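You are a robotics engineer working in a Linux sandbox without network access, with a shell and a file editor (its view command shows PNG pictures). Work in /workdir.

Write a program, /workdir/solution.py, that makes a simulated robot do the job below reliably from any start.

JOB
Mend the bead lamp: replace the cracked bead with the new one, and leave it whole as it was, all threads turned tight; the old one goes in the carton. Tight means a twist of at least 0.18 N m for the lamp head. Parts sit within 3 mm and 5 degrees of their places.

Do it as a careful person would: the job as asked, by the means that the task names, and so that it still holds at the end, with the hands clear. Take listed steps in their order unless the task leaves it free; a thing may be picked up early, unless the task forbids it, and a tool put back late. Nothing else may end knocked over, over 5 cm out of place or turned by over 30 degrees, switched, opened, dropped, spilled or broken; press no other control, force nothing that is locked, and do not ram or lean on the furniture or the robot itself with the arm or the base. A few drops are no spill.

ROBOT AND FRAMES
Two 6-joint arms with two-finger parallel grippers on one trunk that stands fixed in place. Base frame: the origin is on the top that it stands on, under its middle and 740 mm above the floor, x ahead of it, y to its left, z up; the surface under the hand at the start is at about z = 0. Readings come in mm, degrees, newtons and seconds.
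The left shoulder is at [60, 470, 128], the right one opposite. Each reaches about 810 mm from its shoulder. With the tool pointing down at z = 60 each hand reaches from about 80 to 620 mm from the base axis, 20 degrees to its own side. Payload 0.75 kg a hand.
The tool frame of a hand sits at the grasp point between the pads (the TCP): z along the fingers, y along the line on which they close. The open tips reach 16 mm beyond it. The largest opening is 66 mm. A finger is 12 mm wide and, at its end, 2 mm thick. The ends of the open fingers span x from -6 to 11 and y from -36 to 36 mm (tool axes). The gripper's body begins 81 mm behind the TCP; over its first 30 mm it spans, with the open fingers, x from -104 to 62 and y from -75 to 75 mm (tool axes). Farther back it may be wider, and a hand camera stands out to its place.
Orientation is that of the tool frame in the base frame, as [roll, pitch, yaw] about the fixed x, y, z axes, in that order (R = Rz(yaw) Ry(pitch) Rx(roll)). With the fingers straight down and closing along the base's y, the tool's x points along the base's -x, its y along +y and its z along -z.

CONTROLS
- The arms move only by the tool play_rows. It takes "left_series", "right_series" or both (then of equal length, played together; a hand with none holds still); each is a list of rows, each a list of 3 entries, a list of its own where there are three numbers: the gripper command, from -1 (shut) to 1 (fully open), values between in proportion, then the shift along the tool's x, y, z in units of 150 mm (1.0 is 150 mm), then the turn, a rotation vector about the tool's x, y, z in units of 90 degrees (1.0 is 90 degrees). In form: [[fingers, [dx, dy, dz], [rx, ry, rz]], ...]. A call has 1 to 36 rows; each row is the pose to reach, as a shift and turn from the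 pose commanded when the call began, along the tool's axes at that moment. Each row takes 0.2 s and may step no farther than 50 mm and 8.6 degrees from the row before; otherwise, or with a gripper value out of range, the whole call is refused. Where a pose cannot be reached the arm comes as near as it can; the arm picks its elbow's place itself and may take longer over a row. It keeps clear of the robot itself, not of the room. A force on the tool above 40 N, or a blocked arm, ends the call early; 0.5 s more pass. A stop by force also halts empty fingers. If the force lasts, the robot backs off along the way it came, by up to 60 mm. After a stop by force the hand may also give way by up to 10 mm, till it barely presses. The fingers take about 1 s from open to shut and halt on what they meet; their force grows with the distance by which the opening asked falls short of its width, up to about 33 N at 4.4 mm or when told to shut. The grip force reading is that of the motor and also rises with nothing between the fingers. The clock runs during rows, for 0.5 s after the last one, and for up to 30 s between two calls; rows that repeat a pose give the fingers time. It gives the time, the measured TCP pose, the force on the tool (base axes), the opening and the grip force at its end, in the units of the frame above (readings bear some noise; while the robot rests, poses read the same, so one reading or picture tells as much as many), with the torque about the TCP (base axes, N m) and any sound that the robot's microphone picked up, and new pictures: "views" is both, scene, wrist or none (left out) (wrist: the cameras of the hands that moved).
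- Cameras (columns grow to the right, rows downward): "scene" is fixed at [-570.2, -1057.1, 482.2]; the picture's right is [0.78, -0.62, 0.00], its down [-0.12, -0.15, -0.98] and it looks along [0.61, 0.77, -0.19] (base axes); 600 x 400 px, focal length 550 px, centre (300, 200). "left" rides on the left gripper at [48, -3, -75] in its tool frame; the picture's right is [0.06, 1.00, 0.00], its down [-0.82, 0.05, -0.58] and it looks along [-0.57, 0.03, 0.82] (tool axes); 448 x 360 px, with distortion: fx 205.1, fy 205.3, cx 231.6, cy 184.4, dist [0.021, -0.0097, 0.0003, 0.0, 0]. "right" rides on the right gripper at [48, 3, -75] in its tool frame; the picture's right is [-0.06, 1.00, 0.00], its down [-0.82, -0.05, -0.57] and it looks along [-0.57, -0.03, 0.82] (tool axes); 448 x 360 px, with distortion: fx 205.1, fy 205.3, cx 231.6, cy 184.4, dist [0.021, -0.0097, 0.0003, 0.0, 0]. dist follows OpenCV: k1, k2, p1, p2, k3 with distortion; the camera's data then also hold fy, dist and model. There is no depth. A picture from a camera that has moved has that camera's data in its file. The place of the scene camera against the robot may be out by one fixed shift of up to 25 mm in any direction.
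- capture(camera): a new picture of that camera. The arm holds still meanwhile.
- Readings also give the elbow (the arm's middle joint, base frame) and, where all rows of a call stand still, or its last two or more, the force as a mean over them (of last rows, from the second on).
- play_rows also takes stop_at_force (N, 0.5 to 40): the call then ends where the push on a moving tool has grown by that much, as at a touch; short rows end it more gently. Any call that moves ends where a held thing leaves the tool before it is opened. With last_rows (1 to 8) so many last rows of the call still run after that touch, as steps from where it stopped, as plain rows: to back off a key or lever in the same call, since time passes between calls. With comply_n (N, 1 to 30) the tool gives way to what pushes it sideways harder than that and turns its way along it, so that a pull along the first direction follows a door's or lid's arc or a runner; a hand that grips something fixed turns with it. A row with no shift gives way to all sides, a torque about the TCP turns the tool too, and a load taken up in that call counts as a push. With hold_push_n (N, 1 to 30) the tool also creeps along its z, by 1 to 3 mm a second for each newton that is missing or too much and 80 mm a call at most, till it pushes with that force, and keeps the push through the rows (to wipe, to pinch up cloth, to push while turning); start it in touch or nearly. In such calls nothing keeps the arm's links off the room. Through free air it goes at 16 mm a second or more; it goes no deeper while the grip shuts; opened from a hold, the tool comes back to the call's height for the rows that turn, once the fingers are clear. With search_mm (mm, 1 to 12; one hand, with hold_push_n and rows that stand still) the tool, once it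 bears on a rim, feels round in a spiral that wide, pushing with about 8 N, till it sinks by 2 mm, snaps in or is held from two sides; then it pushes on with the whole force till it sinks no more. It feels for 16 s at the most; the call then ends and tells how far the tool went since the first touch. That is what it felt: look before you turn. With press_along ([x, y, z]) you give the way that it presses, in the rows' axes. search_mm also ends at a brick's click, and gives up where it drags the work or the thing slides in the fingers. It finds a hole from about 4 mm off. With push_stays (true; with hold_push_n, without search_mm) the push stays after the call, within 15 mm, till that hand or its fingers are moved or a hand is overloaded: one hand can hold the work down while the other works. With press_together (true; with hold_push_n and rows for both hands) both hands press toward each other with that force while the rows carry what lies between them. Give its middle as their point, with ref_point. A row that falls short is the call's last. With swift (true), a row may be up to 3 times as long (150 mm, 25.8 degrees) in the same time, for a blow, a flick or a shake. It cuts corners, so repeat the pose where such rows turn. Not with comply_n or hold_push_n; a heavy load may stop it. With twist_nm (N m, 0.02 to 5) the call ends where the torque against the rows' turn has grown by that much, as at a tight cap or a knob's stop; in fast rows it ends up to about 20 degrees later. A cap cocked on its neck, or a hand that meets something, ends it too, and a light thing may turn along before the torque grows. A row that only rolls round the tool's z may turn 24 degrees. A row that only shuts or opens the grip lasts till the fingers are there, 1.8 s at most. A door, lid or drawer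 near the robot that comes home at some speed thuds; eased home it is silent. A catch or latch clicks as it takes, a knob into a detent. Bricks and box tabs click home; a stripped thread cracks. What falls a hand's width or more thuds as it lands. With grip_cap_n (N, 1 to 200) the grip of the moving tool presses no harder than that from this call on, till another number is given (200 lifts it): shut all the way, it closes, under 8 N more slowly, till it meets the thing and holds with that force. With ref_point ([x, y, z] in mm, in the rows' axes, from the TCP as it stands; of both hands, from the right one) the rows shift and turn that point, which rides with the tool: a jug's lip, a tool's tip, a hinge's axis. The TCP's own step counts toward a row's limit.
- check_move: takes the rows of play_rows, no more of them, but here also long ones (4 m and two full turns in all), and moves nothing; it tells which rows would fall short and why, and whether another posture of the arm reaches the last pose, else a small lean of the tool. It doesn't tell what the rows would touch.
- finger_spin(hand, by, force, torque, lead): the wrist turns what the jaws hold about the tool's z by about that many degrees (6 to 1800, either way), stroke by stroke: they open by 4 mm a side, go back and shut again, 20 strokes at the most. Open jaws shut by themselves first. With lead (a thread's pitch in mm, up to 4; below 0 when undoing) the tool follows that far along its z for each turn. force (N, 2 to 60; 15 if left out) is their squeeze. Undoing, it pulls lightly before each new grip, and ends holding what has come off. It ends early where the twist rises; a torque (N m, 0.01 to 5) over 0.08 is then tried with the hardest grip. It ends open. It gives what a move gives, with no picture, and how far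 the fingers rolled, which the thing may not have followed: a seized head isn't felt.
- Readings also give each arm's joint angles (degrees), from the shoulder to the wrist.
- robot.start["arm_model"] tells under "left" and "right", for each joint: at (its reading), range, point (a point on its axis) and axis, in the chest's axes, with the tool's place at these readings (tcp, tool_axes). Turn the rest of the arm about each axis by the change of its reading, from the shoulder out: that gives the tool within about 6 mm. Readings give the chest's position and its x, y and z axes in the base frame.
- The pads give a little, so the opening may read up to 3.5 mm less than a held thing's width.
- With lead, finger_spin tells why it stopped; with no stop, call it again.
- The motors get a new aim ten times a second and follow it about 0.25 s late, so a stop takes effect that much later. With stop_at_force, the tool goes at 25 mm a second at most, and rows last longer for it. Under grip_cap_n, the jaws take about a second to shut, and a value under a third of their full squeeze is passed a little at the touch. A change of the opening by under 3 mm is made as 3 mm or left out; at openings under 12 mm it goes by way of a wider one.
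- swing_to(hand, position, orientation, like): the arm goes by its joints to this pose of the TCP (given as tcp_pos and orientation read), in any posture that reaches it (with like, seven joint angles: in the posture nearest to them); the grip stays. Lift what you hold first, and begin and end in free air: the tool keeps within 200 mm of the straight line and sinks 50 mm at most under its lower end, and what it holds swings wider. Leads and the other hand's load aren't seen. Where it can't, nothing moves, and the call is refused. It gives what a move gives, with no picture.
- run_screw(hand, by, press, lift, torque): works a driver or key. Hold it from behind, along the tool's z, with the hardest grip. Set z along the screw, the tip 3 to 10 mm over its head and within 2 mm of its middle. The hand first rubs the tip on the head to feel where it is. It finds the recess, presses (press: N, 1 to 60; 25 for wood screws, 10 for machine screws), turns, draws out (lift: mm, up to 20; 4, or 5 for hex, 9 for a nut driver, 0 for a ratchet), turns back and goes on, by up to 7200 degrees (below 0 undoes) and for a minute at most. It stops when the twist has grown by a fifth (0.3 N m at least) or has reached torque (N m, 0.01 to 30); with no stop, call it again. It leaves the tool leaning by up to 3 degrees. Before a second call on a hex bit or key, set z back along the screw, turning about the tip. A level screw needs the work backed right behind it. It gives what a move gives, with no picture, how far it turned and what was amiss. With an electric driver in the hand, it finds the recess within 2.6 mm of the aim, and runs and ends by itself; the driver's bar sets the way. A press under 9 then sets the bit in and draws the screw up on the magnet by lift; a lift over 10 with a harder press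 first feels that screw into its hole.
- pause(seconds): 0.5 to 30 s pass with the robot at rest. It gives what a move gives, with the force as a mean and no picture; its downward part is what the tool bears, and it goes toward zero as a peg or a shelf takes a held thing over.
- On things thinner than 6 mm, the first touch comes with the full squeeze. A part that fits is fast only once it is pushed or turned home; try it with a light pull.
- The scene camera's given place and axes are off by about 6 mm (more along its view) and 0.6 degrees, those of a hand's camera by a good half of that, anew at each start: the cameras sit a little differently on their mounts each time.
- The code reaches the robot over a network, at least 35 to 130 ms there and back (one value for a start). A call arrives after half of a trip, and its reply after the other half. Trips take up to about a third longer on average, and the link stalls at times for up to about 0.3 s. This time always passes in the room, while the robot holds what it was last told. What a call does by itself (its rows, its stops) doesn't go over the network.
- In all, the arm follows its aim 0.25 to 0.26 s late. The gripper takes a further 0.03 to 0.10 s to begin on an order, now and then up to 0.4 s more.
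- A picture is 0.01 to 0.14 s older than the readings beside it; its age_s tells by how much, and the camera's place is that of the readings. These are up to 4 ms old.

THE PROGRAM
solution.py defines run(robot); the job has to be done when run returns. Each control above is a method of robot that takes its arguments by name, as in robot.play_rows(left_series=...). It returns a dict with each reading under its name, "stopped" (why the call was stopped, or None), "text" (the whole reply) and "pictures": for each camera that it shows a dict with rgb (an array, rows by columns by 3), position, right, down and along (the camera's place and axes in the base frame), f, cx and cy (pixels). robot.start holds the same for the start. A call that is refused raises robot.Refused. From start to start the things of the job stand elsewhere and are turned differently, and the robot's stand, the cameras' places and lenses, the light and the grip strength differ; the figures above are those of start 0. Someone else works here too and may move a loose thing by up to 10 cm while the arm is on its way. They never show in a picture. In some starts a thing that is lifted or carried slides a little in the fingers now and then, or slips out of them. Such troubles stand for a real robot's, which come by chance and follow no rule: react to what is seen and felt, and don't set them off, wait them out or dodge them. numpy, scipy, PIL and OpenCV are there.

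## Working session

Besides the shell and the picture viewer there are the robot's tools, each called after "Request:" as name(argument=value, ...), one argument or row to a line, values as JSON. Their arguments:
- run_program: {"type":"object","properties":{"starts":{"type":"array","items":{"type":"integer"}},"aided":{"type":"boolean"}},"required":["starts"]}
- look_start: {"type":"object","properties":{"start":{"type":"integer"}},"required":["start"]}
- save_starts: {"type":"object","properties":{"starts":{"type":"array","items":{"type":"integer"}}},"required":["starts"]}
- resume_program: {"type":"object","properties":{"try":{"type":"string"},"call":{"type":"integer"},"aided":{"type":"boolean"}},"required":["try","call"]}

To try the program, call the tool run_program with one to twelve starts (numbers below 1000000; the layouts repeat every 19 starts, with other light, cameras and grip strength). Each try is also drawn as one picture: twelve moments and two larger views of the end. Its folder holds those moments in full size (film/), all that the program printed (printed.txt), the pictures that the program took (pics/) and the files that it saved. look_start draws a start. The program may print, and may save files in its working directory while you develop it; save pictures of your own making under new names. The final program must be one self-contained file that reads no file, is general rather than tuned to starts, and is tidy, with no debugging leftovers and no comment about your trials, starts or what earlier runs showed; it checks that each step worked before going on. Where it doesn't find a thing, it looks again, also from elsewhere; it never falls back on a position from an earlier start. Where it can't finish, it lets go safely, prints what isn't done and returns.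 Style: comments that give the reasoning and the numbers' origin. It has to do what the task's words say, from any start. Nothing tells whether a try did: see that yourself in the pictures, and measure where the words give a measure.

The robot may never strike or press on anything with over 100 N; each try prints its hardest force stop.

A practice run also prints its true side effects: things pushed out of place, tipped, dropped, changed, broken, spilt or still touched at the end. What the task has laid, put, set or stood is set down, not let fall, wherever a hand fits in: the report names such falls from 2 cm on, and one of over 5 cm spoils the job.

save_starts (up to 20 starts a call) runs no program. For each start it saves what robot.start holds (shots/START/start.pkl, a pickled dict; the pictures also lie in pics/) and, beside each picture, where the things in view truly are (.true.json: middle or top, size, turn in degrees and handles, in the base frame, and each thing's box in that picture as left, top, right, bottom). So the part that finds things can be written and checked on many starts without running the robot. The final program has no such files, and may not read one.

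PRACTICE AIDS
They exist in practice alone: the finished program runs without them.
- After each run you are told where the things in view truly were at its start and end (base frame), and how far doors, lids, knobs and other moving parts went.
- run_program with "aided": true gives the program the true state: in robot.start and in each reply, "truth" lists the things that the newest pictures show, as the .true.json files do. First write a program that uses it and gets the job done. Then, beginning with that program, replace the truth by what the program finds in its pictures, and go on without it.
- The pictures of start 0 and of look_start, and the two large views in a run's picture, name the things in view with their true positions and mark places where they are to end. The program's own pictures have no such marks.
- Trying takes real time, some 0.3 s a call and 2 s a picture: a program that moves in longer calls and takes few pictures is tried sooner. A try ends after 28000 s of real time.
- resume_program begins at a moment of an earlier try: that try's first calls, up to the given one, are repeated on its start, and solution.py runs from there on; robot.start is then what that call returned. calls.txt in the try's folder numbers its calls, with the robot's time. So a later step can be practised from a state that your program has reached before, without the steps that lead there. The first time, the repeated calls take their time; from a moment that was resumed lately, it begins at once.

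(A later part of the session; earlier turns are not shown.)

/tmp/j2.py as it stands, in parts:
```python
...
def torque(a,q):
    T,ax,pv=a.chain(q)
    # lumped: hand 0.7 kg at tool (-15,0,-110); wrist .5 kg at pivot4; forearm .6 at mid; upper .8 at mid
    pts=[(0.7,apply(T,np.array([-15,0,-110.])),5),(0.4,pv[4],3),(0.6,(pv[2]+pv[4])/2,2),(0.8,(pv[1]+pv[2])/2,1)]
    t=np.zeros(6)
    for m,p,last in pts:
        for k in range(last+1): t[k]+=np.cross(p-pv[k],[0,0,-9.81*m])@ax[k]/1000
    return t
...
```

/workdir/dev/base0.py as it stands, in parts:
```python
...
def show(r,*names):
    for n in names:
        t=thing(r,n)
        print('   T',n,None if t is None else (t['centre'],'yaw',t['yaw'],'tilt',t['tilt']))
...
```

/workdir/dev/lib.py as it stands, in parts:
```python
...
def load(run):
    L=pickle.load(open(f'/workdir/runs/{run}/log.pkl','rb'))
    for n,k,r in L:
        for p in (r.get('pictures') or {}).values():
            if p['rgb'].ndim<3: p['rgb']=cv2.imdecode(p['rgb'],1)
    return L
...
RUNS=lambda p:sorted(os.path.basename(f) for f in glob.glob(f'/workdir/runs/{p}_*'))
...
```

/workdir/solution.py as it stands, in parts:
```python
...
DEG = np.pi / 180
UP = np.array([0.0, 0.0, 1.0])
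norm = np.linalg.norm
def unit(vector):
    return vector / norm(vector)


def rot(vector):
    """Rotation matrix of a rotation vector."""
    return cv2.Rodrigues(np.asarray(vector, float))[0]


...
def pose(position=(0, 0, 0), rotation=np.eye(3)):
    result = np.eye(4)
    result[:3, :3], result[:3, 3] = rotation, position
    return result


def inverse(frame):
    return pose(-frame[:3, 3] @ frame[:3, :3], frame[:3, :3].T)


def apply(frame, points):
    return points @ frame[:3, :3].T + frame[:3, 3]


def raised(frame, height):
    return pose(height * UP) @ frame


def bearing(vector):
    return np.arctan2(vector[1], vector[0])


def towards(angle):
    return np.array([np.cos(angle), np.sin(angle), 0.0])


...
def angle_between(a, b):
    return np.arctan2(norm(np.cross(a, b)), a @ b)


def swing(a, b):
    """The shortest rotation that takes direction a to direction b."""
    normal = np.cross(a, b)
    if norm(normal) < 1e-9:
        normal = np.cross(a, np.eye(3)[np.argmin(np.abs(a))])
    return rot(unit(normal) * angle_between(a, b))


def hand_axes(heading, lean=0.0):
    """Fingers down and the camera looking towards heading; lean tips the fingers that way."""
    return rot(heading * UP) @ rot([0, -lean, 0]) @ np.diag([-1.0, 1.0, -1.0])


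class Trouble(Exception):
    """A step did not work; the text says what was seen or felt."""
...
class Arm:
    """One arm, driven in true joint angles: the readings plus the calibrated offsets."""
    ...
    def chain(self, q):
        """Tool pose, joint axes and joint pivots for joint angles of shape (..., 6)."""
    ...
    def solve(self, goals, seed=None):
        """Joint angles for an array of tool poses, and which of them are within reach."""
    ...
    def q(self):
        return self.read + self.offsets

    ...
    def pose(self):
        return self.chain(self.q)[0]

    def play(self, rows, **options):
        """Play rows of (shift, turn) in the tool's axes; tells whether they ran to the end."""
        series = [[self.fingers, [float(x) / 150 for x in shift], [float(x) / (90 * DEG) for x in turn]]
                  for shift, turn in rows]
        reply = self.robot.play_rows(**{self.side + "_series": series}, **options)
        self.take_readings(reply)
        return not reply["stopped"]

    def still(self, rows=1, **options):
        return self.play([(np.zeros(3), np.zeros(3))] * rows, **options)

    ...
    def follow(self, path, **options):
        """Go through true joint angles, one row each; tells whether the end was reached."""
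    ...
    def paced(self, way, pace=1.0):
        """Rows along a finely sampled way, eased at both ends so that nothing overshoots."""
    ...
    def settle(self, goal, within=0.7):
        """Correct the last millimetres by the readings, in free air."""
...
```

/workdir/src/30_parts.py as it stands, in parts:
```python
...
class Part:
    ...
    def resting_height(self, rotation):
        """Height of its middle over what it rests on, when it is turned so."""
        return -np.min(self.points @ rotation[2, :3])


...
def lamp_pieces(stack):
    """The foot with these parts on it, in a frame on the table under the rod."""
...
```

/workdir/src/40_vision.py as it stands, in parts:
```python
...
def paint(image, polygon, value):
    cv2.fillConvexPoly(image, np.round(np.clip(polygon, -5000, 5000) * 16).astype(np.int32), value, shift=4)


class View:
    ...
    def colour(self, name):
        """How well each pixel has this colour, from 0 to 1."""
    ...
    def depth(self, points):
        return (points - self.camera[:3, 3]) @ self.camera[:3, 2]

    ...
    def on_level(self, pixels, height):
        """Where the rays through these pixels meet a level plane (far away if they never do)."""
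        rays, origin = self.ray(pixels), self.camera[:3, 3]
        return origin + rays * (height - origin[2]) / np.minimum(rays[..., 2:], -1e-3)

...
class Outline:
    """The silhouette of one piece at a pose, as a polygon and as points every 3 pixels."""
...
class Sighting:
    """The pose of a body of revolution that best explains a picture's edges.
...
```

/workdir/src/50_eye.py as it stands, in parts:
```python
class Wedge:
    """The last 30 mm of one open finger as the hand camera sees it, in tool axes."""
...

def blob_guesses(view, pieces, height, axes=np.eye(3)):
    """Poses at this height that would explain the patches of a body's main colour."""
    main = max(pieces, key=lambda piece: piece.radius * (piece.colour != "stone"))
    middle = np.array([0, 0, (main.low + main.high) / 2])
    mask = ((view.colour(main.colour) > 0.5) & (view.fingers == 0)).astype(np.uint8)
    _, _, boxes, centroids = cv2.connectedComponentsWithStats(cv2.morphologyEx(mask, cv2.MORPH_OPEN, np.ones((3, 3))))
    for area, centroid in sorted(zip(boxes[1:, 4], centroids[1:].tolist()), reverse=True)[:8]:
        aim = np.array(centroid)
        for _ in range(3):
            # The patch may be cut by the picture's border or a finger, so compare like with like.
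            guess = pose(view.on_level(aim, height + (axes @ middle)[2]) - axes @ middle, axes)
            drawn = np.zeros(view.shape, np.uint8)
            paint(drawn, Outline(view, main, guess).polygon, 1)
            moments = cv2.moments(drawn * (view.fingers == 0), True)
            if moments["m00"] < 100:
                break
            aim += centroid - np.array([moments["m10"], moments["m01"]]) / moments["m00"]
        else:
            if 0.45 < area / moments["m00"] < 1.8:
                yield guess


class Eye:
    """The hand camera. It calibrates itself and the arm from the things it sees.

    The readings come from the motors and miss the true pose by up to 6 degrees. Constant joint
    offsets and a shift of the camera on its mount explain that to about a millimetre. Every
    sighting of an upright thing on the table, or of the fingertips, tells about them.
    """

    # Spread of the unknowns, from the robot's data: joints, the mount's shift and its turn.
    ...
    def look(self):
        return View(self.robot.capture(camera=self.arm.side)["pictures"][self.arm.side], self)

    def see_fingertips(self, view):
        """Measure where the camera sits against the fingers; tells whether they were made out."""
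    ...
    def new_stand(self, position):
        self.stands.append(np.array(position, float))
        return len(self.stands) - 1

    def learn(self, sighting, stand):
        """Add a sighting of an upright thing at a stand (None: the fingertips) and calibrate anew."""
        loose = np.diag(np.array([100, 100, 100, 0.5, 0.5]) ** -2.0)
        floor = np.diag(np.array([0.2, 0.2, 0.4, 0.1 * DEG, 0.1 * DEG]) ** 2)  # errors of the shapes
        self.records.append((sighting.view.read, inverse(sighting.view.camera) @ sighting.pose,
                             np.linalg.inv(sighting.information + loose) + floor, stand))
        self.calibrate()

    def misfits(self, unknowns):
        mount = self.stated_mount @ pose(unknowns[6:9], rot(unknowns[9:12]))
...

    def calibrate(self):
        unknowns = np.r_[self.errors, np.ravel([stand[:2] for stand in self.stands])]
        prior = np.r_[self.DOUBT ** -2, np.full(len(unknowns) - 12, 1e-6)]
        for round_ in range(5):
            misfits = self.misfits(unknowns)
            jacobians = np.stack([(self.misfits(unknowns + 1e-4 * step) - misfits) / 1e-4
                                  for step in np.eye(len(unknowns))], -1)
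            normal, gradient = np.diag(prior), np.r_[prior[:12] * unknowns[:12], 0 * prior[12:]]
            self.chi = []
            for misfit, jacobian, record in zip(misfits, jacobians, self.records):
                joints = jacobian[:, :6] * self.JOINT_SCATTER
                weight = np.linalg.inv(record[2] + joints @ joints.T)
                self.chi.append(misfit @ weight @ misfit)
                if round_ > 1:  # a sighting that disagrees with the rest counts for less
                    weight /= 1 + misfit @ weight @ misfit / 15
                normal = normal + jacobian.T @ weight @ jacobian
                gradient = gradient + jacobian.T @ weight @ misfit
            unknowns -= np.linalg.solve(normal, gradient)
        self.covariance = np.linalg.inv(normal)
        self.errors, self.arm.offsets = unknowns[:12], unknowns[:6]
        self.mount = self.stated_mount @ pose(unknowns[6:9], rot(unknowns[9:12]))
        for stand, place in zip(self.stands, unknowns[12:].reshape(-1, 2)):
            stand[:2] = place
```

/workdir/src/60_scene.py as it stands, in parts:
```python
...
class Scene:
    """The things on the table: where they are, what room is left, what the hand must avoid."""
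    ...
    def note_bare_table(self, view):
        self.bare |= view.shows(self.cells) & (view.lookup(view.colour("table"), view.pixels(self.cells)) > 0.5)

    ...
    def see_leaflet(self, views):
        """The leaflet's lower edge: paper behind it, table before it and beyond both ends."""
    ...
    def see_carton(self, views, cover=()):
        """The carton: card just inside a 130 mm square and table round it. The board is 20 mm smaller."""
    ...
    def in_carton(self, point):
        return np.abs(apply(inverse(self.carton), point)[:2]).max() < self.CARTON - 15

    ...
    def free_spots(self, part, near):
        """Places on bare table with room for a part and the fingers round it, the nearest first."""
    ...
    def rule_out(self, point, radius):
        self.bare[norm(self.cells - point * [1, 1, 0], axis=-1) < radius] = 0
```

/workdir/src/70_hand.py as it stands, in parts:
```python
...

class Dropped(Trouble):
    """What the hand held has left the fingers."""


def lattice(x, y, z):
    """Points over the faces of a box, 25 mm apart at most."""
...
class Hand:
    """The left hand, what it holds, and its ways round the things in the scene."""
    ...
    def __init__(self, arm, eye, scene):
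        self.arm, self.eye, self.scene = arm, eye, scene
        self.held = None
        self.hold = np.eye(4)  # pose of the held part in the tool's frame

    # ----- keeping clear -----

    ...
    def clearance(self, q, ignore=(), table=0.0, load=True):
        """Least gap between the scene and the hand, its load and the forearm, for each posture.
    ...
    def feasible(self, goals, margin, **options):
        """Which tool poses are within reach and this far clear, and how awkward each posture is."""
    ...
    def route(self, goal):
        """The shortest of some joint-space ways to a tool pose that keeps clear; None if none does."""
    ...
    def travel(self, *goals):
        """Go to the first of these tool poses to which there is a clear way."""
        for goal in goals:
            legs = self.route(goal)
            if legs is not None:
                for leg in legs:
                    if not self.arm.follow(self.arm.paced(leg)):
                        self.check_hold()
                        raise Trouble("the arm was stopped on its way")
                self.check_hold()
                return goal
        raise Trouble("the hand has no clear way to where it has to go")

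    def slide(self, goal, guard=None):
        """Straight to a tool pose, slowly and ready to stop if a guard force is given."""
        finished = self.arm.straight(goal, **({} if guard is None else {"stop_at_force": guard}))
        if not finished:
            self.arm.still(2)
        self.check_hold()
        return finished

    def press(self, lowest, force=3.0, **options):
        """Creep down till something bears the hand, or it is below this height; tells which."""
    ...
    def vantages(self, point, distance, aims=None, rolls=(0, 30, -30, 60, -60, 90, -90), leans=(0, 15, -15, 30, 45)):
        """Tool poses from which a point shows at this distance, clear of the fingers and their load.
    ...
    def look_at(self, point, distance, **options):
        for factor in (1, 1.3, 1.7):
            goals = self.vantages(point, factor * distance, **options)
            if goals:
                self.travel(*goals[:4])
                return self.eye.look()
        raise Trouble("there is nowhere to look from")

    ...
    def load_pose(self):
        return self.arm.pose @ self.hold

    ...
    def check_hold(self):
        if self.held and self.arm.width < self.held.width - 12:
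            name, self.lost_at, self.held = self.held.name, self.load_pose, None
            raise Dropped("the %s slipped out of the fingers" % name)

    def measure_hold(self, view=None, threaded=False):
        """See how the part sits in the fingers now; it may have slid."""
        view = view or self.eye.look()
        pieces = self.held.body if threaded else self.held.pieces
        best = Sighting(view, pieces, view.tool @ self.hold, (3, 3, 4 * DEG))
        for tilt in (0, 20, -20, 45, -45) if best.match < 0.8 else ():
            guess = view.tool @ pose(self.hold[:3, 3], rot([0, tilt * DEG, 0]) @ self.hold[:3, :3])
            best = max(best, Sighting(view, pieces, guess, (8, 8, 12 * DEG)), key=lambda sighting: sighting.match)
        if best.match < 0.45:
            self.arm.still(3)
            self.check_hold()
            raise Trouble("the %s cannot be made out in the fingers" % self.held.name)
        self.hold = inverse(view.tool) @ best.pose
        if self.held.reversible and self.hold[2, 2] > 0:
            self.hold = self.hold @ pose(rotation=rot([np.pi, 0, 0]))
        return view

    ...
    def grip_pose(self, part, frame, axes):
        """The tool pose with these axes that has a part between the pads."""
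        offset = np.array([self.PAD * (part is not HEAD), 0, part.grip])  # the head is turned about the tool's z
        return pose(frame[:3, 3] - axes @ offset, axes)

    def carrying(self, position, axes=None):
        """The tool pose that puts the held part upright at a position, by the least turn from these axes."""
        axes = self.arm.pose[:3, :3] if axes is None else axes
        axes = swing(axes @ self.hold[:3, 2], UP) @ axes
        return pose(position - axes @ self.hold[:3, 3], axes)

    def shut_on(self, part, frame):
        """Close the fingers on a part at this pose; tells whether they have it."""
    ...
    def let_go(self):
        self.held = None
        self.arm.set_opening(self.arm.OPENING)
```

```bash
cd /workdir && python3 - <<'E'
s=open('src/50_eye.py').read()
a=s.index('def blob_guesses'); b=s.index('class Eye')
s=s[:a]+'''def blob_guesses(view, main, height, axes=np.eye(3), least=0.45):
    """Poses at this height at which one piece of a body would explain a patch of its colour."""
    middle = axes @ [0, 0, (main.low + main.high) / 2]
    mask = ((view.colour(main.colour) > 0.5) & (view.fingers == 0)).astype(np.uint8)
    _, _, boxes, centroids = cv2.connectedComponentsWithStats(cv2.morphologyEx(mask, cv2.MORPH_OPEN, np.ones((3, 3))))
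    for area, centroid in sorted(zip(boxes[1:, 4], centroids[1:].tolist()), reverse=True)[:8]:
        aim = np.array(centroid)
        for _ in range(3):
            # The patch may be cut by the picture's border or a finger, so compare like with like.
            guess = pose(view.on_level(aim, height + middle[2]) - middle, axes)
            drawn = np.zeros(view.shape, np.uint8)
            paint(drawn, Outline(view, main, guess).polygon, 1)
            moments = cv2.moments(drawn * (view.fingers == 0), True)
            if moments["m00"] < 100:
                break
            aim += centroid - np.array([moments["m10"], moments["m01"]]) / moments["m00"]
        else:
            if least < area / moments["m00"] < 1.8:
                yield guess


def best_of(sightings):
    return max(sightings, key=lambda sighting: sighting.match, default=None)


'''+s[b:]
s=s.replace('''        self.calibrate()

    def misfits''','''        if self.calibrate()[-1] > 80 and stand is not None:  # far beyond chance: the thing was moved
            self.records[-1] = self.records[-1][:3] + (self.new_stand(sighting.pose[:3, 3] * [1, 1, 0]),)
            self.calibrate()

    def misfits''')
s=s.replace('''    def calibrate(self):
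''','''    def calibrate(self):
        """Least squares over all sightings; gives each one's squared misfit in units of its spread."""
''').replace("self.chi = []","surprises = []").replace("self.chi.append(misfit @ weight @ misfit)","surprises.append(misfit @ weight @ misfit)").replace("weight /= 1 + misfit @ weight @ misfit / 15","weight /= 1 + surprises[-1] / 15")
s=s.rstrip()+"\n        return surprises\n"
open('src/50_eye.py','w').write(s)
s=open('src/70_hand.py').read()
s=s.replace("best = max(best, Sighting(view, pieces, guess, (8, 8, 12 * DEG)), key=lambda sighting: sighting.match)","best = best_of([best, Sighting(view, pieces, guess, (8, 8, 12 * DEG))])")
s=s.replace("        self.hold = np.eye(4)  # pose of the held part in the tool's frame\n","        self.hold = np.eye(4)  # pose of the held part in the tool's frame\n        self.lost = None  # a part that slipped out, and its pose just then\n")
s=s.replace('''            name, self.lost_at, self.held = self.held.name, self.load_pose, None
            raise Dropped("the %s slipped out of the fingers" % name)''','''            self.lost, self.held = (self.held, self.load_pose), None
            raise Trouble("the %s slipped out of the fingers" % self.lost[0].name)''')
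s=s.replace('''class Dropped(Trouble):
    """What the hand held has left the fingers."""


''','')
s=s.replace('''                    if not self.arm.follow(self.arm.paced(leg)):
''','''                    if not self.arm.follow(self.arm.paced(leg)):
                        self.arm.still(3)
''')
open('src/70_hand.py','w').write(s)
E
cat > src/80_finder.py <<'E'


# ---------------------------------------------------------------------------
# Finding things
# ---------------------------------------------------------------------------

class Finder:
    """Looks for the lamp, the parts and the carton, and keeps the scene up to date."""

    def __init__(self, hand):
        self.hand, self.arm, self.eye, self.scene = hand, hand.arm, hand.eye, hand.scene

    def stations(self, wide=False):
        """Tool poses over everything on the table; the wide ring shows its far parts too."""
        rings = [(190, 350, 0, (75, 25, -25, -75)), (330, 330, 15, (-100, -70, -40, -5, 30, 65, 100))]
        return [pose(self.scene.base + reach * towards(angle * DEG) + height * UP, hand_axes(angle * DEG, lean * DEG))
                for reach, height, lean, angles in rings[:1 + wide] for angle in angles]

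    def search(self, near, distances):
        """Views of where a thing was last, and then of the whole table, the nearest parts first."""
        stations = self.stations(wide=True)
        if near is not None:
            for distance in distances:
                yield self.hand.look_at(near, distance)
            stations.sort(key=lambda station: norm(apply(station, np.array([-60, 0, 340])) - near))
        for station in stations:
            if self.hand.route(station) is not None:
                self.hand.travel(station)
                yield self.eye.look()

    def survey(self):
        """Look round, calibrate on the lamp, and find the leaflet, the new bead and the carton."""
        views = []
        for station in self.stations():
            self.hand.travel(station)
            views.append(self.eye.look())
        for view in views[::-1]:
            if self.eye.see_fingertips(view):
                break
        for view in views:
            view.place()
        sighting = best_of(filter(None, (self.spot_lamp(view) for view in views)))
        if sighting is None:
            self.find_lamp()
        else:
            self.scene.lamp = pose(sighting.pose[:3, 3] * [1, 1, 0])
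        views += self.calibrate(views)
        more = self.search(None, ())
        while True:
            for view in views:
                view.place()
                self.scene.note_bare_table(view)
            self.scene.see_leaflet(views)
            self.scene.see_carton(views)
            if NEW_BEAD not in self.scene.loose:
                sighting = best_of(filter(None, (self.spot(view, NEW_BEAD) for view in views)))
                if sighting:
                    self.scene.loose[NEW_BEAD] = sighting.pose
            missing = [name for name, thing in (("new bead", self.scene.loose.get(NEW_BEAD)),
                                                ("carton", self.scene.carton)) if thing is None]
            view = next(more, None) if missing or self.scene.leaflet is None else None
            if view is None:
                break
            views.append(view)
        if missing:
            raise Trouble("the %s was not found" % " or the ".join(missing))

    def calibrate(self, earlier=()):
        """Look at the lamp with the hand rolled, leaned and off to the side; gives the views.

        Rolling tells the wrist's errors from the camera's, leaning gives the hand's length, and
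        the views from the side give its roll.
        """
        top = max(piece.high for piece in lamp_pieces(self.scene.stack))
        self.eye.new_stand(self.scene.lamp[:3, 3] * [1, 1, 0])
        views = []

        def learn(view):
            view.place()
            sighting = self.spot_lamp(view)
            if sighting and sighting.match > 0.72:
                self.eye.learn(sighting, len(self.eye.stands) - 1)
                self.scene.lamp = pose(self.eye.stands[-1])
                views.append(view)

        for aim, roll, lean in (((0, -0.2), 0, 0), ((0, -0.2), 120, 0), ((0.55, -0.25), 0, 0), ((0, -0.2), 0, 25),
                                ((-0.55, -0.25), 0, 0), ((0, -0.2), -120, 0)):
            point = raised(self.scene.lamp, top - 50)[:3, 3]
            goals = [goal for distance in (190, 220, 170) for goal in self.hand.vantages(
                point, distance, aims=[aim], rolls=[roll], leans=[lean, lean + 12])]
            if goals and self.hand.route(goals[0]) is not None:
                self.hand.travel(goals[0])
                learn(self.eye.look())
        if len(views) < 3:
            raise Trouble("the lamp could not be seen well enough to calibrate on")
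        return views

    # ----- the lamp -----

    def spot_lamp(self, view):
        """The lamp in one view: where it was last, or else anywhere. None if it isn't seen."""
        pieces, cover = lamp_pieces(self.scene.stack), self.hand.cover(view)
        sightings = []
        if self.scene.lamp is not None:
            tilt = (1 if len(self.eye.records) > 4 else 4) * DEG  # before calibration, as the readings' error
            sightings.append(Sighting(view, pieces, pose(self.scene.lamp[:3, 3] * [1, 1, 0]), (5, 3, tilt), cover))
        if not sightings or sightings[0].match < 0.72:
            # The shade hides all that is under it; without it any wide piece may be the one in sight.
            for piece in [piece for piece in pieces if piece.radius > (80 if SHADE in self.scene.stack else 22)]:
                sightings += [Sighting(view, pieces, guess, (15, 15, 4 * DEG), cover)
                              for guess in blob_guesses(view, piece, 0, least=0.3)]
        return best_of(sighting for sighting in sightings if sighting.match > 0.6 and sighting.count > 50)

    def track_lamp(self, view):
        """Update the lamp's place from one view; gives how far off it was, or infinity if unseen."""
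        sighting = self.spot_lamp(view)
        if sighting is None:
            return np.inf
        # The rod's top is what has to be met, so the lamp is placed by that.
        before, self.scene.lamp = self.scene.lamp, pose(apply(sighting.pose, ROD_TOP * UP) - ROD_TOP * UP)
        return 0.0 if before is None else norm((self.scene.lamp - before)[:2, 3])

    def find_lamp(self):
        near = None if self.scene.lamp is None else raised(self.scene.lamp, 100)[:3, 3]
        for view in self.search(near, (380,)):
            if self.track_lamp(view) < np.inf:
                return
        raise Trouble("the lamp was not found")

    def seated(self, view, part, lift=0.0):
        """The sighting of a part on its own near its seat on the lamp; None if it isn't there."""
        sighting = Sighting(view, part.body, raised(self.scene.seat(part), lift), (3, 4, 2 * DEG))
        return sighting if sighting.match > 0.5 and sighting.count > 40 else None

    # ----- loose parts -----

    def plausible(self, sighting, part):
        """Whether a sighting is of this part lying about, and not of a drawing or of its twin."""
        place = sighting.pose[:3, 3]
        bottom = place[2] - part.resting_height(sighting.pose)
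        return (sighting.match > 0.6 and sighting.count > 15 and -15 < bottom < 45  # the lamp's foot is 30 high
                and self.scene.distance(place, ignore=[part]) > 5 and norm(place - self.scene.base) < 850)

    def spot(self, view, part):
        """A loose part anywhere in one view, whichever way up; None if it isn't seen."""
        turns = np.arange(0, 180 if part.reversible else 360, 22.5) * DEG
        tilts = (90, 50) if part is SPINDLE else (90,)  # the spindle also rests on its cones
        axes = [UP, -UP][:2 - part.reversible] + [rot(tilt * DEG * towards(turn * 90 / tilt)) @ UP
                                                  for tilt in tilts for turn in turns]
        sightings = []
        for guess in blob_guesses(view, part.body[0], part.half + 4, least=0.3):
            if self.scene.distance(guess[:3, 3], ignore=[part]) < -25:
                continue
            for axis in axes:
                frame = pose(guess[:3, 3], swing(UP, axis))
                rough = Sighting(view, part.body, frame, (10, 10, 8 * DEG))
                if rough.match > 0.3:
                    sightings.append(Sighting(view, part.pieces, rough.pose, (4, 4, 10 * DEG)))
                    if axis is axes[0] and sightings[-1].match > 0.93:
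                        break
        return best_of(sighting for sighting in sightings if self.plausible(sighting, part))

    def track(self, view, part):
        """Update a loose part's pose from one view; tells whether it is still about where it was."""
        before = self.scene.loose[part]
        sighting = Sighting(view, part.pieces, before, (4, 4, 6 * DEG))
        there = sighting.match > 0.55 and sighting.count > 30 and norm((sighting.pose - before)[:3, 3]) < 14
        if there:
            self.scene.loose[part] = sighting.pose
        return there

    def find(self, part):
        """Find a loose part, and take its pose from close by."""
        close = 130 + 1.3 * part.radius
        known = self.scene.loose.pop(part, None)
        for view in self.search(None if known is None else known[:3, 3], (close, 340)):
            sighting = self.spot(view, part)
            if sighting and not (view.depth(sighting.pose[:3, 3]) < 1.35 * close and sighting.match > 0.75):
                sighting = self.spot(self.hand.look_at(sighting.pose[:3, 3], close), part)
            if sighting:
                self.scene.loose[part] = sighting.pose
                return
        raise Trouble("the %s was not found" % part.name)

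    def find_carton(self):
        for view in self.search(raised(self.scene.carton, 14)[:3, 3], (330, 450)):
            if self.scene.see_carton([view], self.hand.cover(view)):
                return
        raise Trouble("the carton was not found")
E
cat > src/85_job.py <<'E'


# ---------------------------------------------------------------------------
# The job
# ---------------------------------------------------------------------------

class Job:
    """Takes the lamp apart down to the cracked bead and builds it up again with the new one.

    The left hand does it all. Each step is chosen from the state of the scene, so after a slip
    or a miss the job goes on from wherever the parts then are.
    """

    WHOLE = [NEW_BEAD, DISC, SPINDLE, HEAD, SHADE]
    GUARD = 14.0  # N; above what the joints' friction adds to the force reading on a straight way
    PITCH, THREAD = 1.5, 4.5  # of the head's thread: it rises 4.5 mm in a little over three turns
    STROKE = 160 * DEG  # the wrist rolls this far to either side; its range is 175 degrees
    TIGHT = 0.28  # N m; half as much again as the 0.18 that is asked for

    def __init__(self, robot):
        self.robot = robot
        self.arm = Arm(robot, "left")
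        self.eye = Eye(robot, self.arm)
        self.scene = Scene(self.arm)
        self.hand = Hand(self.arm, self.eye, self.scene)
        self.finder = Finder(self.hand)
        self.surveyed = self.recalibrated = self.discarded = self.checked = False
        self.head = "as found"  # then "loose", then "tight"

    # ----- loose parts -----

    def standoff(self, part, frame, axes):
        """How far back from its grip the hand has to be for the fingertips to pass over a part."""
        return Wedge.high - part.grip + 14 + np.max(-part.points @ frame[:3, :3].T @ axes[:, 2])

    def grips(self, part, any_way):
        """Hand axes that can grip a loose part; those that come nearest along its hole first."""
        frame = self.scene.loose[part]
        hole, outward = frame[:3, 2], bearing(frame[:3, 3] - self.scene.base)
        headings = list(outward + np.arange(-165, 166, 15) * DEG)
        if abs(hole[2]) > np.cos(20 * DEG):
            hole = np.sign(hole[2]) * UP
        else:
            headings += [bearing(hole), bearing(-hole)]
        options, costs = [], []
        for heading in headings:
            for lean in (0, 15, -15, 30, -30, 38, -38, 45, -45, 52):
                axes = hand_axes(heading, lean * DEG)
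                # The pads must meet the part's waist; a bead is round up to 61 degrees from it.
                askew = abs(axes[:, 1] @ hole)
                tilt = angle_between(axes[:, 2], -hole)
                tilt = min(tilt, np.pi - tilt) if part.reversible else tilt
                if askew < (0.7 if part.pieces is BEAD_PIECES else 0.2):
                    options.append(axes)
                    costs.append(2 * askew + (abs(lean) * DEG if any_way else 4 * max(tilt, abs(lean) * DEG)))
        goals = np.array([self.hand.grip_pose(part, frame, axes) for axes in options])
        usable, awkward = self.hand.feasible(goals, 2, ignore=[part], table=3)
        roomy = self.hand.feasible(goals, 12, ignore=[part], table=15)[0]
        backs = [goal @ pose(-self.standoff(part, frame, goal[:3, :3]) * UP) for goal in goals]
        usable &= self.hand.feasible(backs, 4)[0]
        return [options[k] for k in np.argsort(costs + awkward + 0.7 * ~roomy) if usable[k]]

    def pick_up(self, part, any_way):
        """Grip a loose part and lift it; tells whether that worked."""
        hand, loose = self.hand, self.scene.loose
        backs = [hand.grip_pose(part, loose[part], axes) @ pose(-self.standoff(part, loose[part], axes) * UP)
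                 for axes in self.grips(part, any_way)[:6]]
        back = hand.travel(*backs)
        # Someone may have moved it meanwhile: look before going in, and again before shutting.
        if not self.finder.track(self.eye.look(), part):
            return False
        axes = back[:3, :3]
        arrived = hand.slide(hand.grip_pose(part, loose[part], axes), self.GUARD)
        if arrived and self.finder.track(self.eye.look(), part):
            self.arm.settle(hand.grip_pose(part, loose[part], axes), 1.2)
            if hand.shut_on(part, loose[part]):
                del loose[part]
                hand.slide(pose(15 * UP - 30 * axes[:, 2]) @ self.arm.pose)
                hand.measure_hold()
                return True
        hand.slide(back)
        return False

    def fetch(self, part, any_way=False):
        """Get a loose part into the hand, its hole along the fingers unless any way will do."""
        for _ in range(8):
            if self.hand.held is part and (any_way or self.hand.hold_tilt < 14 * DEG):
                return
            if self.hand.held:
                self.park()  # which stands it up, or lays it so that it can be stood up next
            self.finder.find(part)
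            self.pick_up(part, any_way)
        raise Trouble("the %s could not be taken up the right way" % part.name)

    def resting(self, spot, axes):
        """The tool pose with these axes at which the held part rests on a spot."""
        hand = self.hand
        return pose(spot + hand.held.resting_height(axes @ hand.hold[:3, :3]) * UP - axes @ hand.hold[:3, 3], axes)

    def placings(self, spot, options, costs):
        goals = np.array([self.resting(spot, axes) for axes in options])
        usable, awkward = self.hand.feasible(goals, 8, table=10, load=False)
        usable &= self.hand.feasible([raised(goal, 35) for goal in goals], 8)[0]
        return [options[k] for k in np.argsort(costs + awkward) if usable[k]]

    def set_down(self, spot, options):
        """Lower the held part till the spot bears it, then let go; False if it is borne too early."""
        hand, part = self.hand, self.hand.held
        above = hand.travel(*[raised(self.resting(spot, axes), 35) for axes in options[:4]])
        hand.measure_hold()
        axes = above[:3, :3]
        if angle_between(axes @ hand.hold[:3, 2], UP) < 10 * DEG and hand.hold_tilt < 10 * DEG:
            axes = hand.carrying(spot, axes)[:3, :3]
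        goal = self.resting(spot, axes)
        hand.slide(raised(goal, 4), self.GUARD)
        if not hand.press(goal[2, 3] - 12) or self.arm.pose[2, 3] > goal[2, 3] + 7:
            hand.slide(above)
            return False
        self.scene.loose[part] = frame = hand.load_pose
        hand.let_go()
        hand.slide(self.arm.pose @ pose(-self.standoff(part, frame, axes) * UP))
        if not self.finder.track(self.eye.look(), part):
            self.finder.find(part)
        return True

    def park(self):
        """Put the held part on a free spot: upright, or lying if the hand cannot lean that far."""
        hand, misses = self.hand, 0
        spots = self.scene.free_spots(hand.held, self.arm.pose[:3, 3])
        for spot in spots[::1 + len(spots) // 200]:
            # A part that lies along the way round the shoulder is the easiest to stand up.
            across = np.cross(UP, unit(spot - self.scene.base))
            holes = [UP] if hand.hold_tilt < 57 * DEG else [across, -across]
            options = [rot(turn * DEG * hole) @ swing(hand.hold[:3, 2], hole) for hole in holes
                       for turn in range(0, 360, 10)]
            options = self.placings(spot, options, [3 * angle_between(axes[:, 2], -UP) for axes in options])
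            if options:
                if self.set_down(spot, options):
                    return
                self.scene.rule_out(spot, 50)
                break
        raise Trouble("there was no free spot for the %s" % hand.held.name)

    def discard(self):
        """Put the cracked bead in the carton, leaning the hand as far as the reach needs."""
        scene = self.scene
        if not (OLD_BEAD in scene.loose and scene.in_carton(scene.loose[OLD_BEAD][:3, 3])):
            self.fetch(OLD_BEAD, any_way=True)
            self.finder.find_carton()
            spot = raised(scene.carton, scene.CARTON_FLOOR)[:3, 3]
            ways = [(roll, lean) for roll in (0, 25, -25, 180) for lean in range(-40, 51, 5)]
            options = [hand_axes(bearing(spot - scene.base) + roll * DEG, lean * DEG) for roll, lean in ways]
            if not self.set_down(spot, self.placings(spot, options, [abs(lean) * 2 * DEG for _, lean in ways])):
                raise Trouble("the cracked bead did not come down on the carton's floor")
        self.finder.find_carton()
        self.discarded = scene.in_carton(scene.loose[OLD_BEAD][:3, 3])

    # ----- parts on the lamp -----

    def lamp_axes(self, rolls=(0, 30, -30, 60, -60, 90, -90)):
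        outward = bearing(self.scene.lamp[:3, 3] - self.scene.base)
        return [hand_axes(outward + roll * DEG) for roll in rolls]

    def over_lamp(self, frame):
        """A tool pose lifted till the fingertips, and what they hold, are 14 mm over the lamp."""
        top = max(piece.high for piece in lamp_pieces(self.scene.stack))
        below = self.hand.held.half + self.hand.hold[2, 3] if self.hand.held else 0
        return raised(frame, top + 14 + max(below, Wedge.high) - frame[2, 3])

    def straddle(self, part, options):
        """Bring the open fingers down round the lamp's top part; gives that part's pose."""
        hand, scene = self.hand, self.scene
        for _ in range(4):
            grips = [hand.grip_pose(part, scene.seat(part), axes) for axes in options()]
            grips = [grip for grip, usable in zip(grips, hand.feasible(grips, 8, ignore=["lamp"])[0]) if usable]
            above = hand.travel(*map(self.over_lamp, grips))
            moved = self.finder.track_lamp(self.eye.look())
            if moved == np.inf:
                self.finder.find_lamp()
            if moved > 12:
                continue
            grip = hand.grip_pose(part, scene.seat(part), above[:3, :3])
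            self.arm.settle(self.over_lamp(grip), 1.5)
            frame = self.centre_on(part, above[:3, :3]) if hand.slide(grip, self.GUARD) else None
            if frame is not None:
                return frame
            hand.slide(self.over_lamp(self.arm.pose))
        raise Trouble("the fingers could not be brought round the %s" % part.name)

    def centre_on(self, part, axes):
        """Centre the open fingers on the part between them, so that shutting won't push the lamp."""
        sighting = self.finder.seated(self.eye.look(), part)
        if sighting is None:
            return None
        frame = pose(sighting.pose[:3, 3])
        self.scene.lamp[:2, 3] = frame[:2, 3]
        self.arm.settle(self.hand.grip_pose(part, frame, axes))
        return frame

    def lift_off(self):
        """Draw the held part straight up off the lamp."""
        goal = self.over_lamp(self.arm.pose)
        if not any(self.hand.slide(goal, self.GUARD) for _ in range(3)):
            raise Trouble("the %s sticks on the lamp" % self.hand.held.name)

    def take_off(self, part):
        if part is HEAD and self.head != "loose":
            self.unscrew()
        else:
            if not self.hand.shut_on(part, self.straddle(part, self.lamp_axes)):
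                raise Trouble("the fingers did not get hold of the %s" % part.name)
            self.scene.stack.pop()
        self.lift_off()
        self.hand.measure_hold()

    def aim_at_rod(self):
        """Hold the part beside the rod's top, where one picture shows both; gives the hand's axes."""
        hand, scene = self.hand, self.scene
        for _ in range(4):
            level = raised(scene.lamp, ROD_TOP + 14 + hand.held.half)[:3, 3]
            beside = hand.travel(*[hand.carrying(level - 38 * axes[:, 0], axes) for axes in self.lamp_axes()])
            moved = self.finder.track_lamp(hand.measure_hold())
            if moved == np.inf:
                self.finder.find_lamp()
            if moved < 8 and angle_between(hand.load_pose[:3, 2], UP) < 4 * DEG:
                return beside[:3, :3]
        raise Trouble("the %s could not be lined up with the rod" % hand.held.name)

    def enter(self):
        """Get the rod's top into the held part's hole."""
        hand, half = self.hand, self.hand.held.half
        for attempt in range(4):
            axes = self.aim_at_rod()
            rim = hand.carrying(raised(self.scene.lamp, ROD_TOP + half)[:3, 3], axes)
            hand.slide(raised(rim, 12))
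            self.arm.settle(raised(rim, 8), 0.5)
            hand.slide(raised(rim, 2))
            hand.press(rim[2, 3] - 8)
            if self.arm.pose[2, 3] > rim[2, 3] - 4 and attempt > 0:
                hand.press(rim[2, 3] - 4, 5, search_mm=3)
            if self.arm.pose[2, 3] < rim[2, 3] - 4:
                return rim
            hand.slide(raised(rim, 14))
        raise Trouble("the rod did not go into the %s" % hand.held.name)

    def thread(self):
        """Carry the held part down the rod to its seat and leave it there."""
        hand, part = self.hand, self.hand.held
        rim = self.enter()
        seat = rim[2, 3] - (ROD_TOP + part.half - part.seat)
        if part is not HEAD:
            goal = pose([*self.arm.pose[:2, 3], seat + 4], rim[:3, :3])
            any(hand.slide(goal, self.GUARD) for _ in range(3))
            hand.press(seat - 10)
            if abs(self.arm.pose[2, 3] - seat) > 6:
                self.lift_off()
                raise Trouble("the %s did not come down on its seat" % part.name)
        self.leave_on_lamp()

    def leave_on_lamp(self):
        part = self.hand.held
        self.scene.lamp[:2, 3] = self.hand.load_pose[:2, 3]
        self.hand.let_go()
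        self.scene.stack.append(part)
        self.hand.slide(self.over_lamp(self.arm.pose))
        if not self.sits(part):
            self.scene.stack.pop()
            self.hand.lost = (part, self.scene.seat(part))
            raise Trouble("the %s is not seen on its seat" % part.name)

    def sits(self, part):
        """Whether the lamp's top part is seen in its place (the loose head: on its thread's start)."""
        view = self.eye.look()
        self.finder.track_lamp(view)
        lift = self.THREAD * (part is HEAD and self.head == "loose")
        sighting = self.finder.seated(view, part, lift)
        return sighting is not None and norm((sighting.pose - raised(self.scene.seat(part), lift))[:3, 3]) < 5

    def crown(self):
        """Set the shade on the head. It hides the lamp, which is therefore checked from the side."""
        hand, scene = self.hand, self.scene
        known = scene.lamp
        view = hand.look_at(raised(known, 90)[:3, 3], 400)
        if self.finder.track_lamp(view) > 10:
            self.park()
            self.finder.find_lamp()
            self.finder.track_lamp(hand.look_at(raised(scene.lamp, 170)[:3, 3], 190))
            return
        scene.lamp = known
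        seat = scene.seat(SHADE)[:3, 3]
        above = hand.travel(*[self.over_lamp(hand.carrying(seat, axes)) for axes in self.lamp_axes()])
        hand.measure_hold()
        goal = hand.carrying(seat, above[:3, :3])
        hand.slide(raised(goal, 25))
        self.arm.settle(raised(goal, 18), 0.5)
        hand.slide(raised(goal, 3), self.GUARD)
        if not hand.press(goal[2, 3] - 8) or self.arm.pose[2, 3] > goal[2, 3] + 4:
            self.lift_off()
            raise Trouble("the shade did not come down on its seat")
        self.leave_on_lamp()

    # ----- the head's thread -----

    def roll(self, angle, step, follow=False, **options):
        """Roll the hand about its z (positive tightens); tells whether it got to the end."""
        count = int(np.ceil(abs(angle) / step))
        advance = follow * self.PITCH * angle / (2 * np.pi)
        finished = self.arm.play([(advance * share * UP, angle * share * UP)
                                  for share in np.arange(1, count + 1) / count], **options)
        self.hand.check_hold()
        return finished

    def grip_head(self, roll, first):
        """Grip the head, centred, with the wrist at one end of its stroke; gives the head's height."""
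        if first:
            frame = self.straddle(HEAD, lambda: self.lamp_axes([roll / DEG]))
        else:
            self.hand.let_go()
            self.roll(self.arm.q[5] - roll, 22 * DEG)
            frame = self.centre_on(HEAD, self.lamp_axes([roll / DEG])[0])
        if frame is None or not self.hand.shut_on(HEAD, frame):
            raise Trouble("the fingers did not get hold of the lamp head")
        return frame[2, 3]

    def unscrew(self):
        """Turn the head off its thread; ends holding it just over the thread."""
        hand = self.hand
        for stroke in range(8):
            self.grip_head(-self.STROKE, stroke == 0)
            self.roll(-2 * self.STROKE, 12 * DEG, follow=True)
            if (stroke + 1) * 2 * self.STROKE < 2 * np.pi * self.THREAD / self.PITCH + 90 * DEG:
                continue
            # By the count it is off. A light pull tells: the head has to rise and the lamp to stay.
            start = self.arm.pose
            self.scene.stack.pop()
            hand.slide(raised(start, 9), 8)
            lamp = self.finder.spot_lamp(self.eye.look())
            if self.arm.pose[2, 3] > start[2, 3] + 6 and lamp and lamp.pose[2, 3] < 3.5:
                self.head = "loose"
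                return
            self.scene.stack.append(HEAD)
            hand.slide(start)
        hand.let_go()
        raise Trouble("the lamp head did not come off its thread")

    def tighten(self):
        """Run the head down its thread till it is snug, then slowly turn it tight."""
        snug = False
        for stroke in range(10):
            height = self.grip_head(self.STROKE, stroke == 0)
            if not snug:
                # A stop takes effect 0.25 s late, in which time the twist about doubles.
                snug = not self.roll(2 * self.STROKE, 10 * DEG, follow=True, twist_nm=0.1)
            elif height > HEAD.seat + self.THREAD / 2:
                self.head = "as found"
                self.hand.let_go()
                raise Trouble("the lamp head binds before it is down")
            else:
                snug = not self.roll(72 * DEG, 2 * DEG, twist_nm=self.TIGHT)
                if snug:
                    self.head = "tight"
                    break
        self.hand.let_go()
        self.hand.slide(self.over_lamp(self.arm.pose))
        if self.head != "tight":
            raise Trouble("the lamp head did not come tight")

    # ----- the course of the job -----

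    def clear_other_arm(self):
        """The right hand has no part in the job; it goes to its own side, over everything."""
        other = Arm(self.robot, "right")
        rest, reached = other.solve([pose(other.shoulder * [1, 1, 0] + [240, 0, 330], hand_axes(0))])
        if reached[0] and norm((other.chain(rest[0])[0] - other.pose)[:3, 3]) > 120:
            other.follow(other.paced(np.linspace(other.q, rest[0], 30)))

    def check(self):
        """A last look at the whole lamp, from where the parts under the shade show."""
        view = self.hand.look_at(raised(self.scene.lamp, 150)[:3, 3], 300)
        self.checked = True

    def step(self):
        """Do what comes next; tells whether anything was left to do."""
        hand, stack = self.hand, self.scene.stack
        if not self.surveyed:
            self.finder.survey()
            self.surveyed = True
        elif OLD_BEAD in stack:
            if hand.held:
                self.park()
            elif SHADE not in stack and not self.recalibrated:
                self.finder.calibrate()  # the bare lamp shows far more than the shade did
                self.recalibrated = True
            else:
                self.take_off(stack[-1])
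        elif not self.discarded:
            self.discard()
        elif HEAD in stack and self.head == "loose":
            self.tighten()
        elif HEAD in stack and self.head != "tight":
            self.take_off(HEAD)
        elif len(stack) < len(self.WHOLE):
            part = self.WHOLE[len(stack)]
            self.fetch(part)
            self.crown() if part is SHADE else self.thread()
        elif not self.checked:
            self.check()
        else:
            return False
        return True

    def recover(self):
        """After trouble: get the hand free, and find a part that has gone astray."""
        hand, scene = self.hand, self.scene
        if hand.held in scene.stack or not hand.held:
            hand.let_go()
        if hand.clearance(self.arm.q[None])[0] < 5:
            near_lamp = scene.lamp is not None and norm((self.arm.pose - scene.lamp)[:2, 3]) < 60
            hand.slide(self.over_lamp(self.arm.pose) if near_lamp else self.arm.pose @ pose(-45 * UP), self.GUARD)
        if hand.lost:
            part, frame = hand.lost
            if part not in scene.stack and norm((frame - scene.lamp)[:2, 3]) < 30:
                scene.stack.append(part)
                hand.travel(*[self.over_lamp(raised(pose(scene.lamp[:3, 3], axes), 0)) for axes in self.lamp_axes()])
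                if not self.sits(part):
                    scene.stack.pop()
            if part not in scene.stack:
                scene.loose[part] = pose([*frame[:2, 3], part.half])
                self.finder.find(part)
            hand.lost = None

    def left_to_do(self):
        stack = self.scene.stack
        things = ["the %s is not on the lamp" % part.name for part in self.WHOLE if part not in stack]
        things += ["the cracked bead is not in the carton"] * (not self.discarded)
        things += ["the lamp head is not tight"] * (HEAD in stack and self.head == "loose")
        return things or ["the last look at the lamp"] * (not self.checked)

    def run(self):
        self.clear_other_arm()
        troubled = False
        for _ in range(14):
            try:
                if troubled:
                    self.recover()
                while self.step():
                    pass
                break
            except (Trouble, self.robot.Refused) as trouble:
                print("Trouble:", trouble)
                troubled = True
        try:
            if self.hand.held:
                self.park()
            self.hand.travel(*self.finder.stations()[1:])
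        except (Trouble, self.robot.Refused) as trouble:
            print("Trouble:", trouble)
        things = self.left_to_do()
        print("Not done: " + "; ".join(things) if things else "The lamp is mended.")
E
cat > src/90_run.py <<'E'


def run(robot):
    Job(robot).run()
E
cat > dev/trace.py <<'E'


# ---- development tracing (not part of the final program) ----
import functools as _ft
_T = {'new bead': 'bead', 'cracked bead': 'cracked bead', 'disc': 'pink disc', 'spindle': 'blue spindle', 'lamp head': 'lamp head', 'shade': 'dome shade'}
_LOG = []
def _say(*a):
    _LOG.append('[%d %.0f] ' % (ROBOT.n, ROBOT.clock) + ' '.join(str(np.round(x, 2).tolist()) if isinstance(x, (np.ndarray, float, np.floating)) else str(x) for x in a))
def _true(name):
    t = ROBOT.thing(_T.get(name, name))
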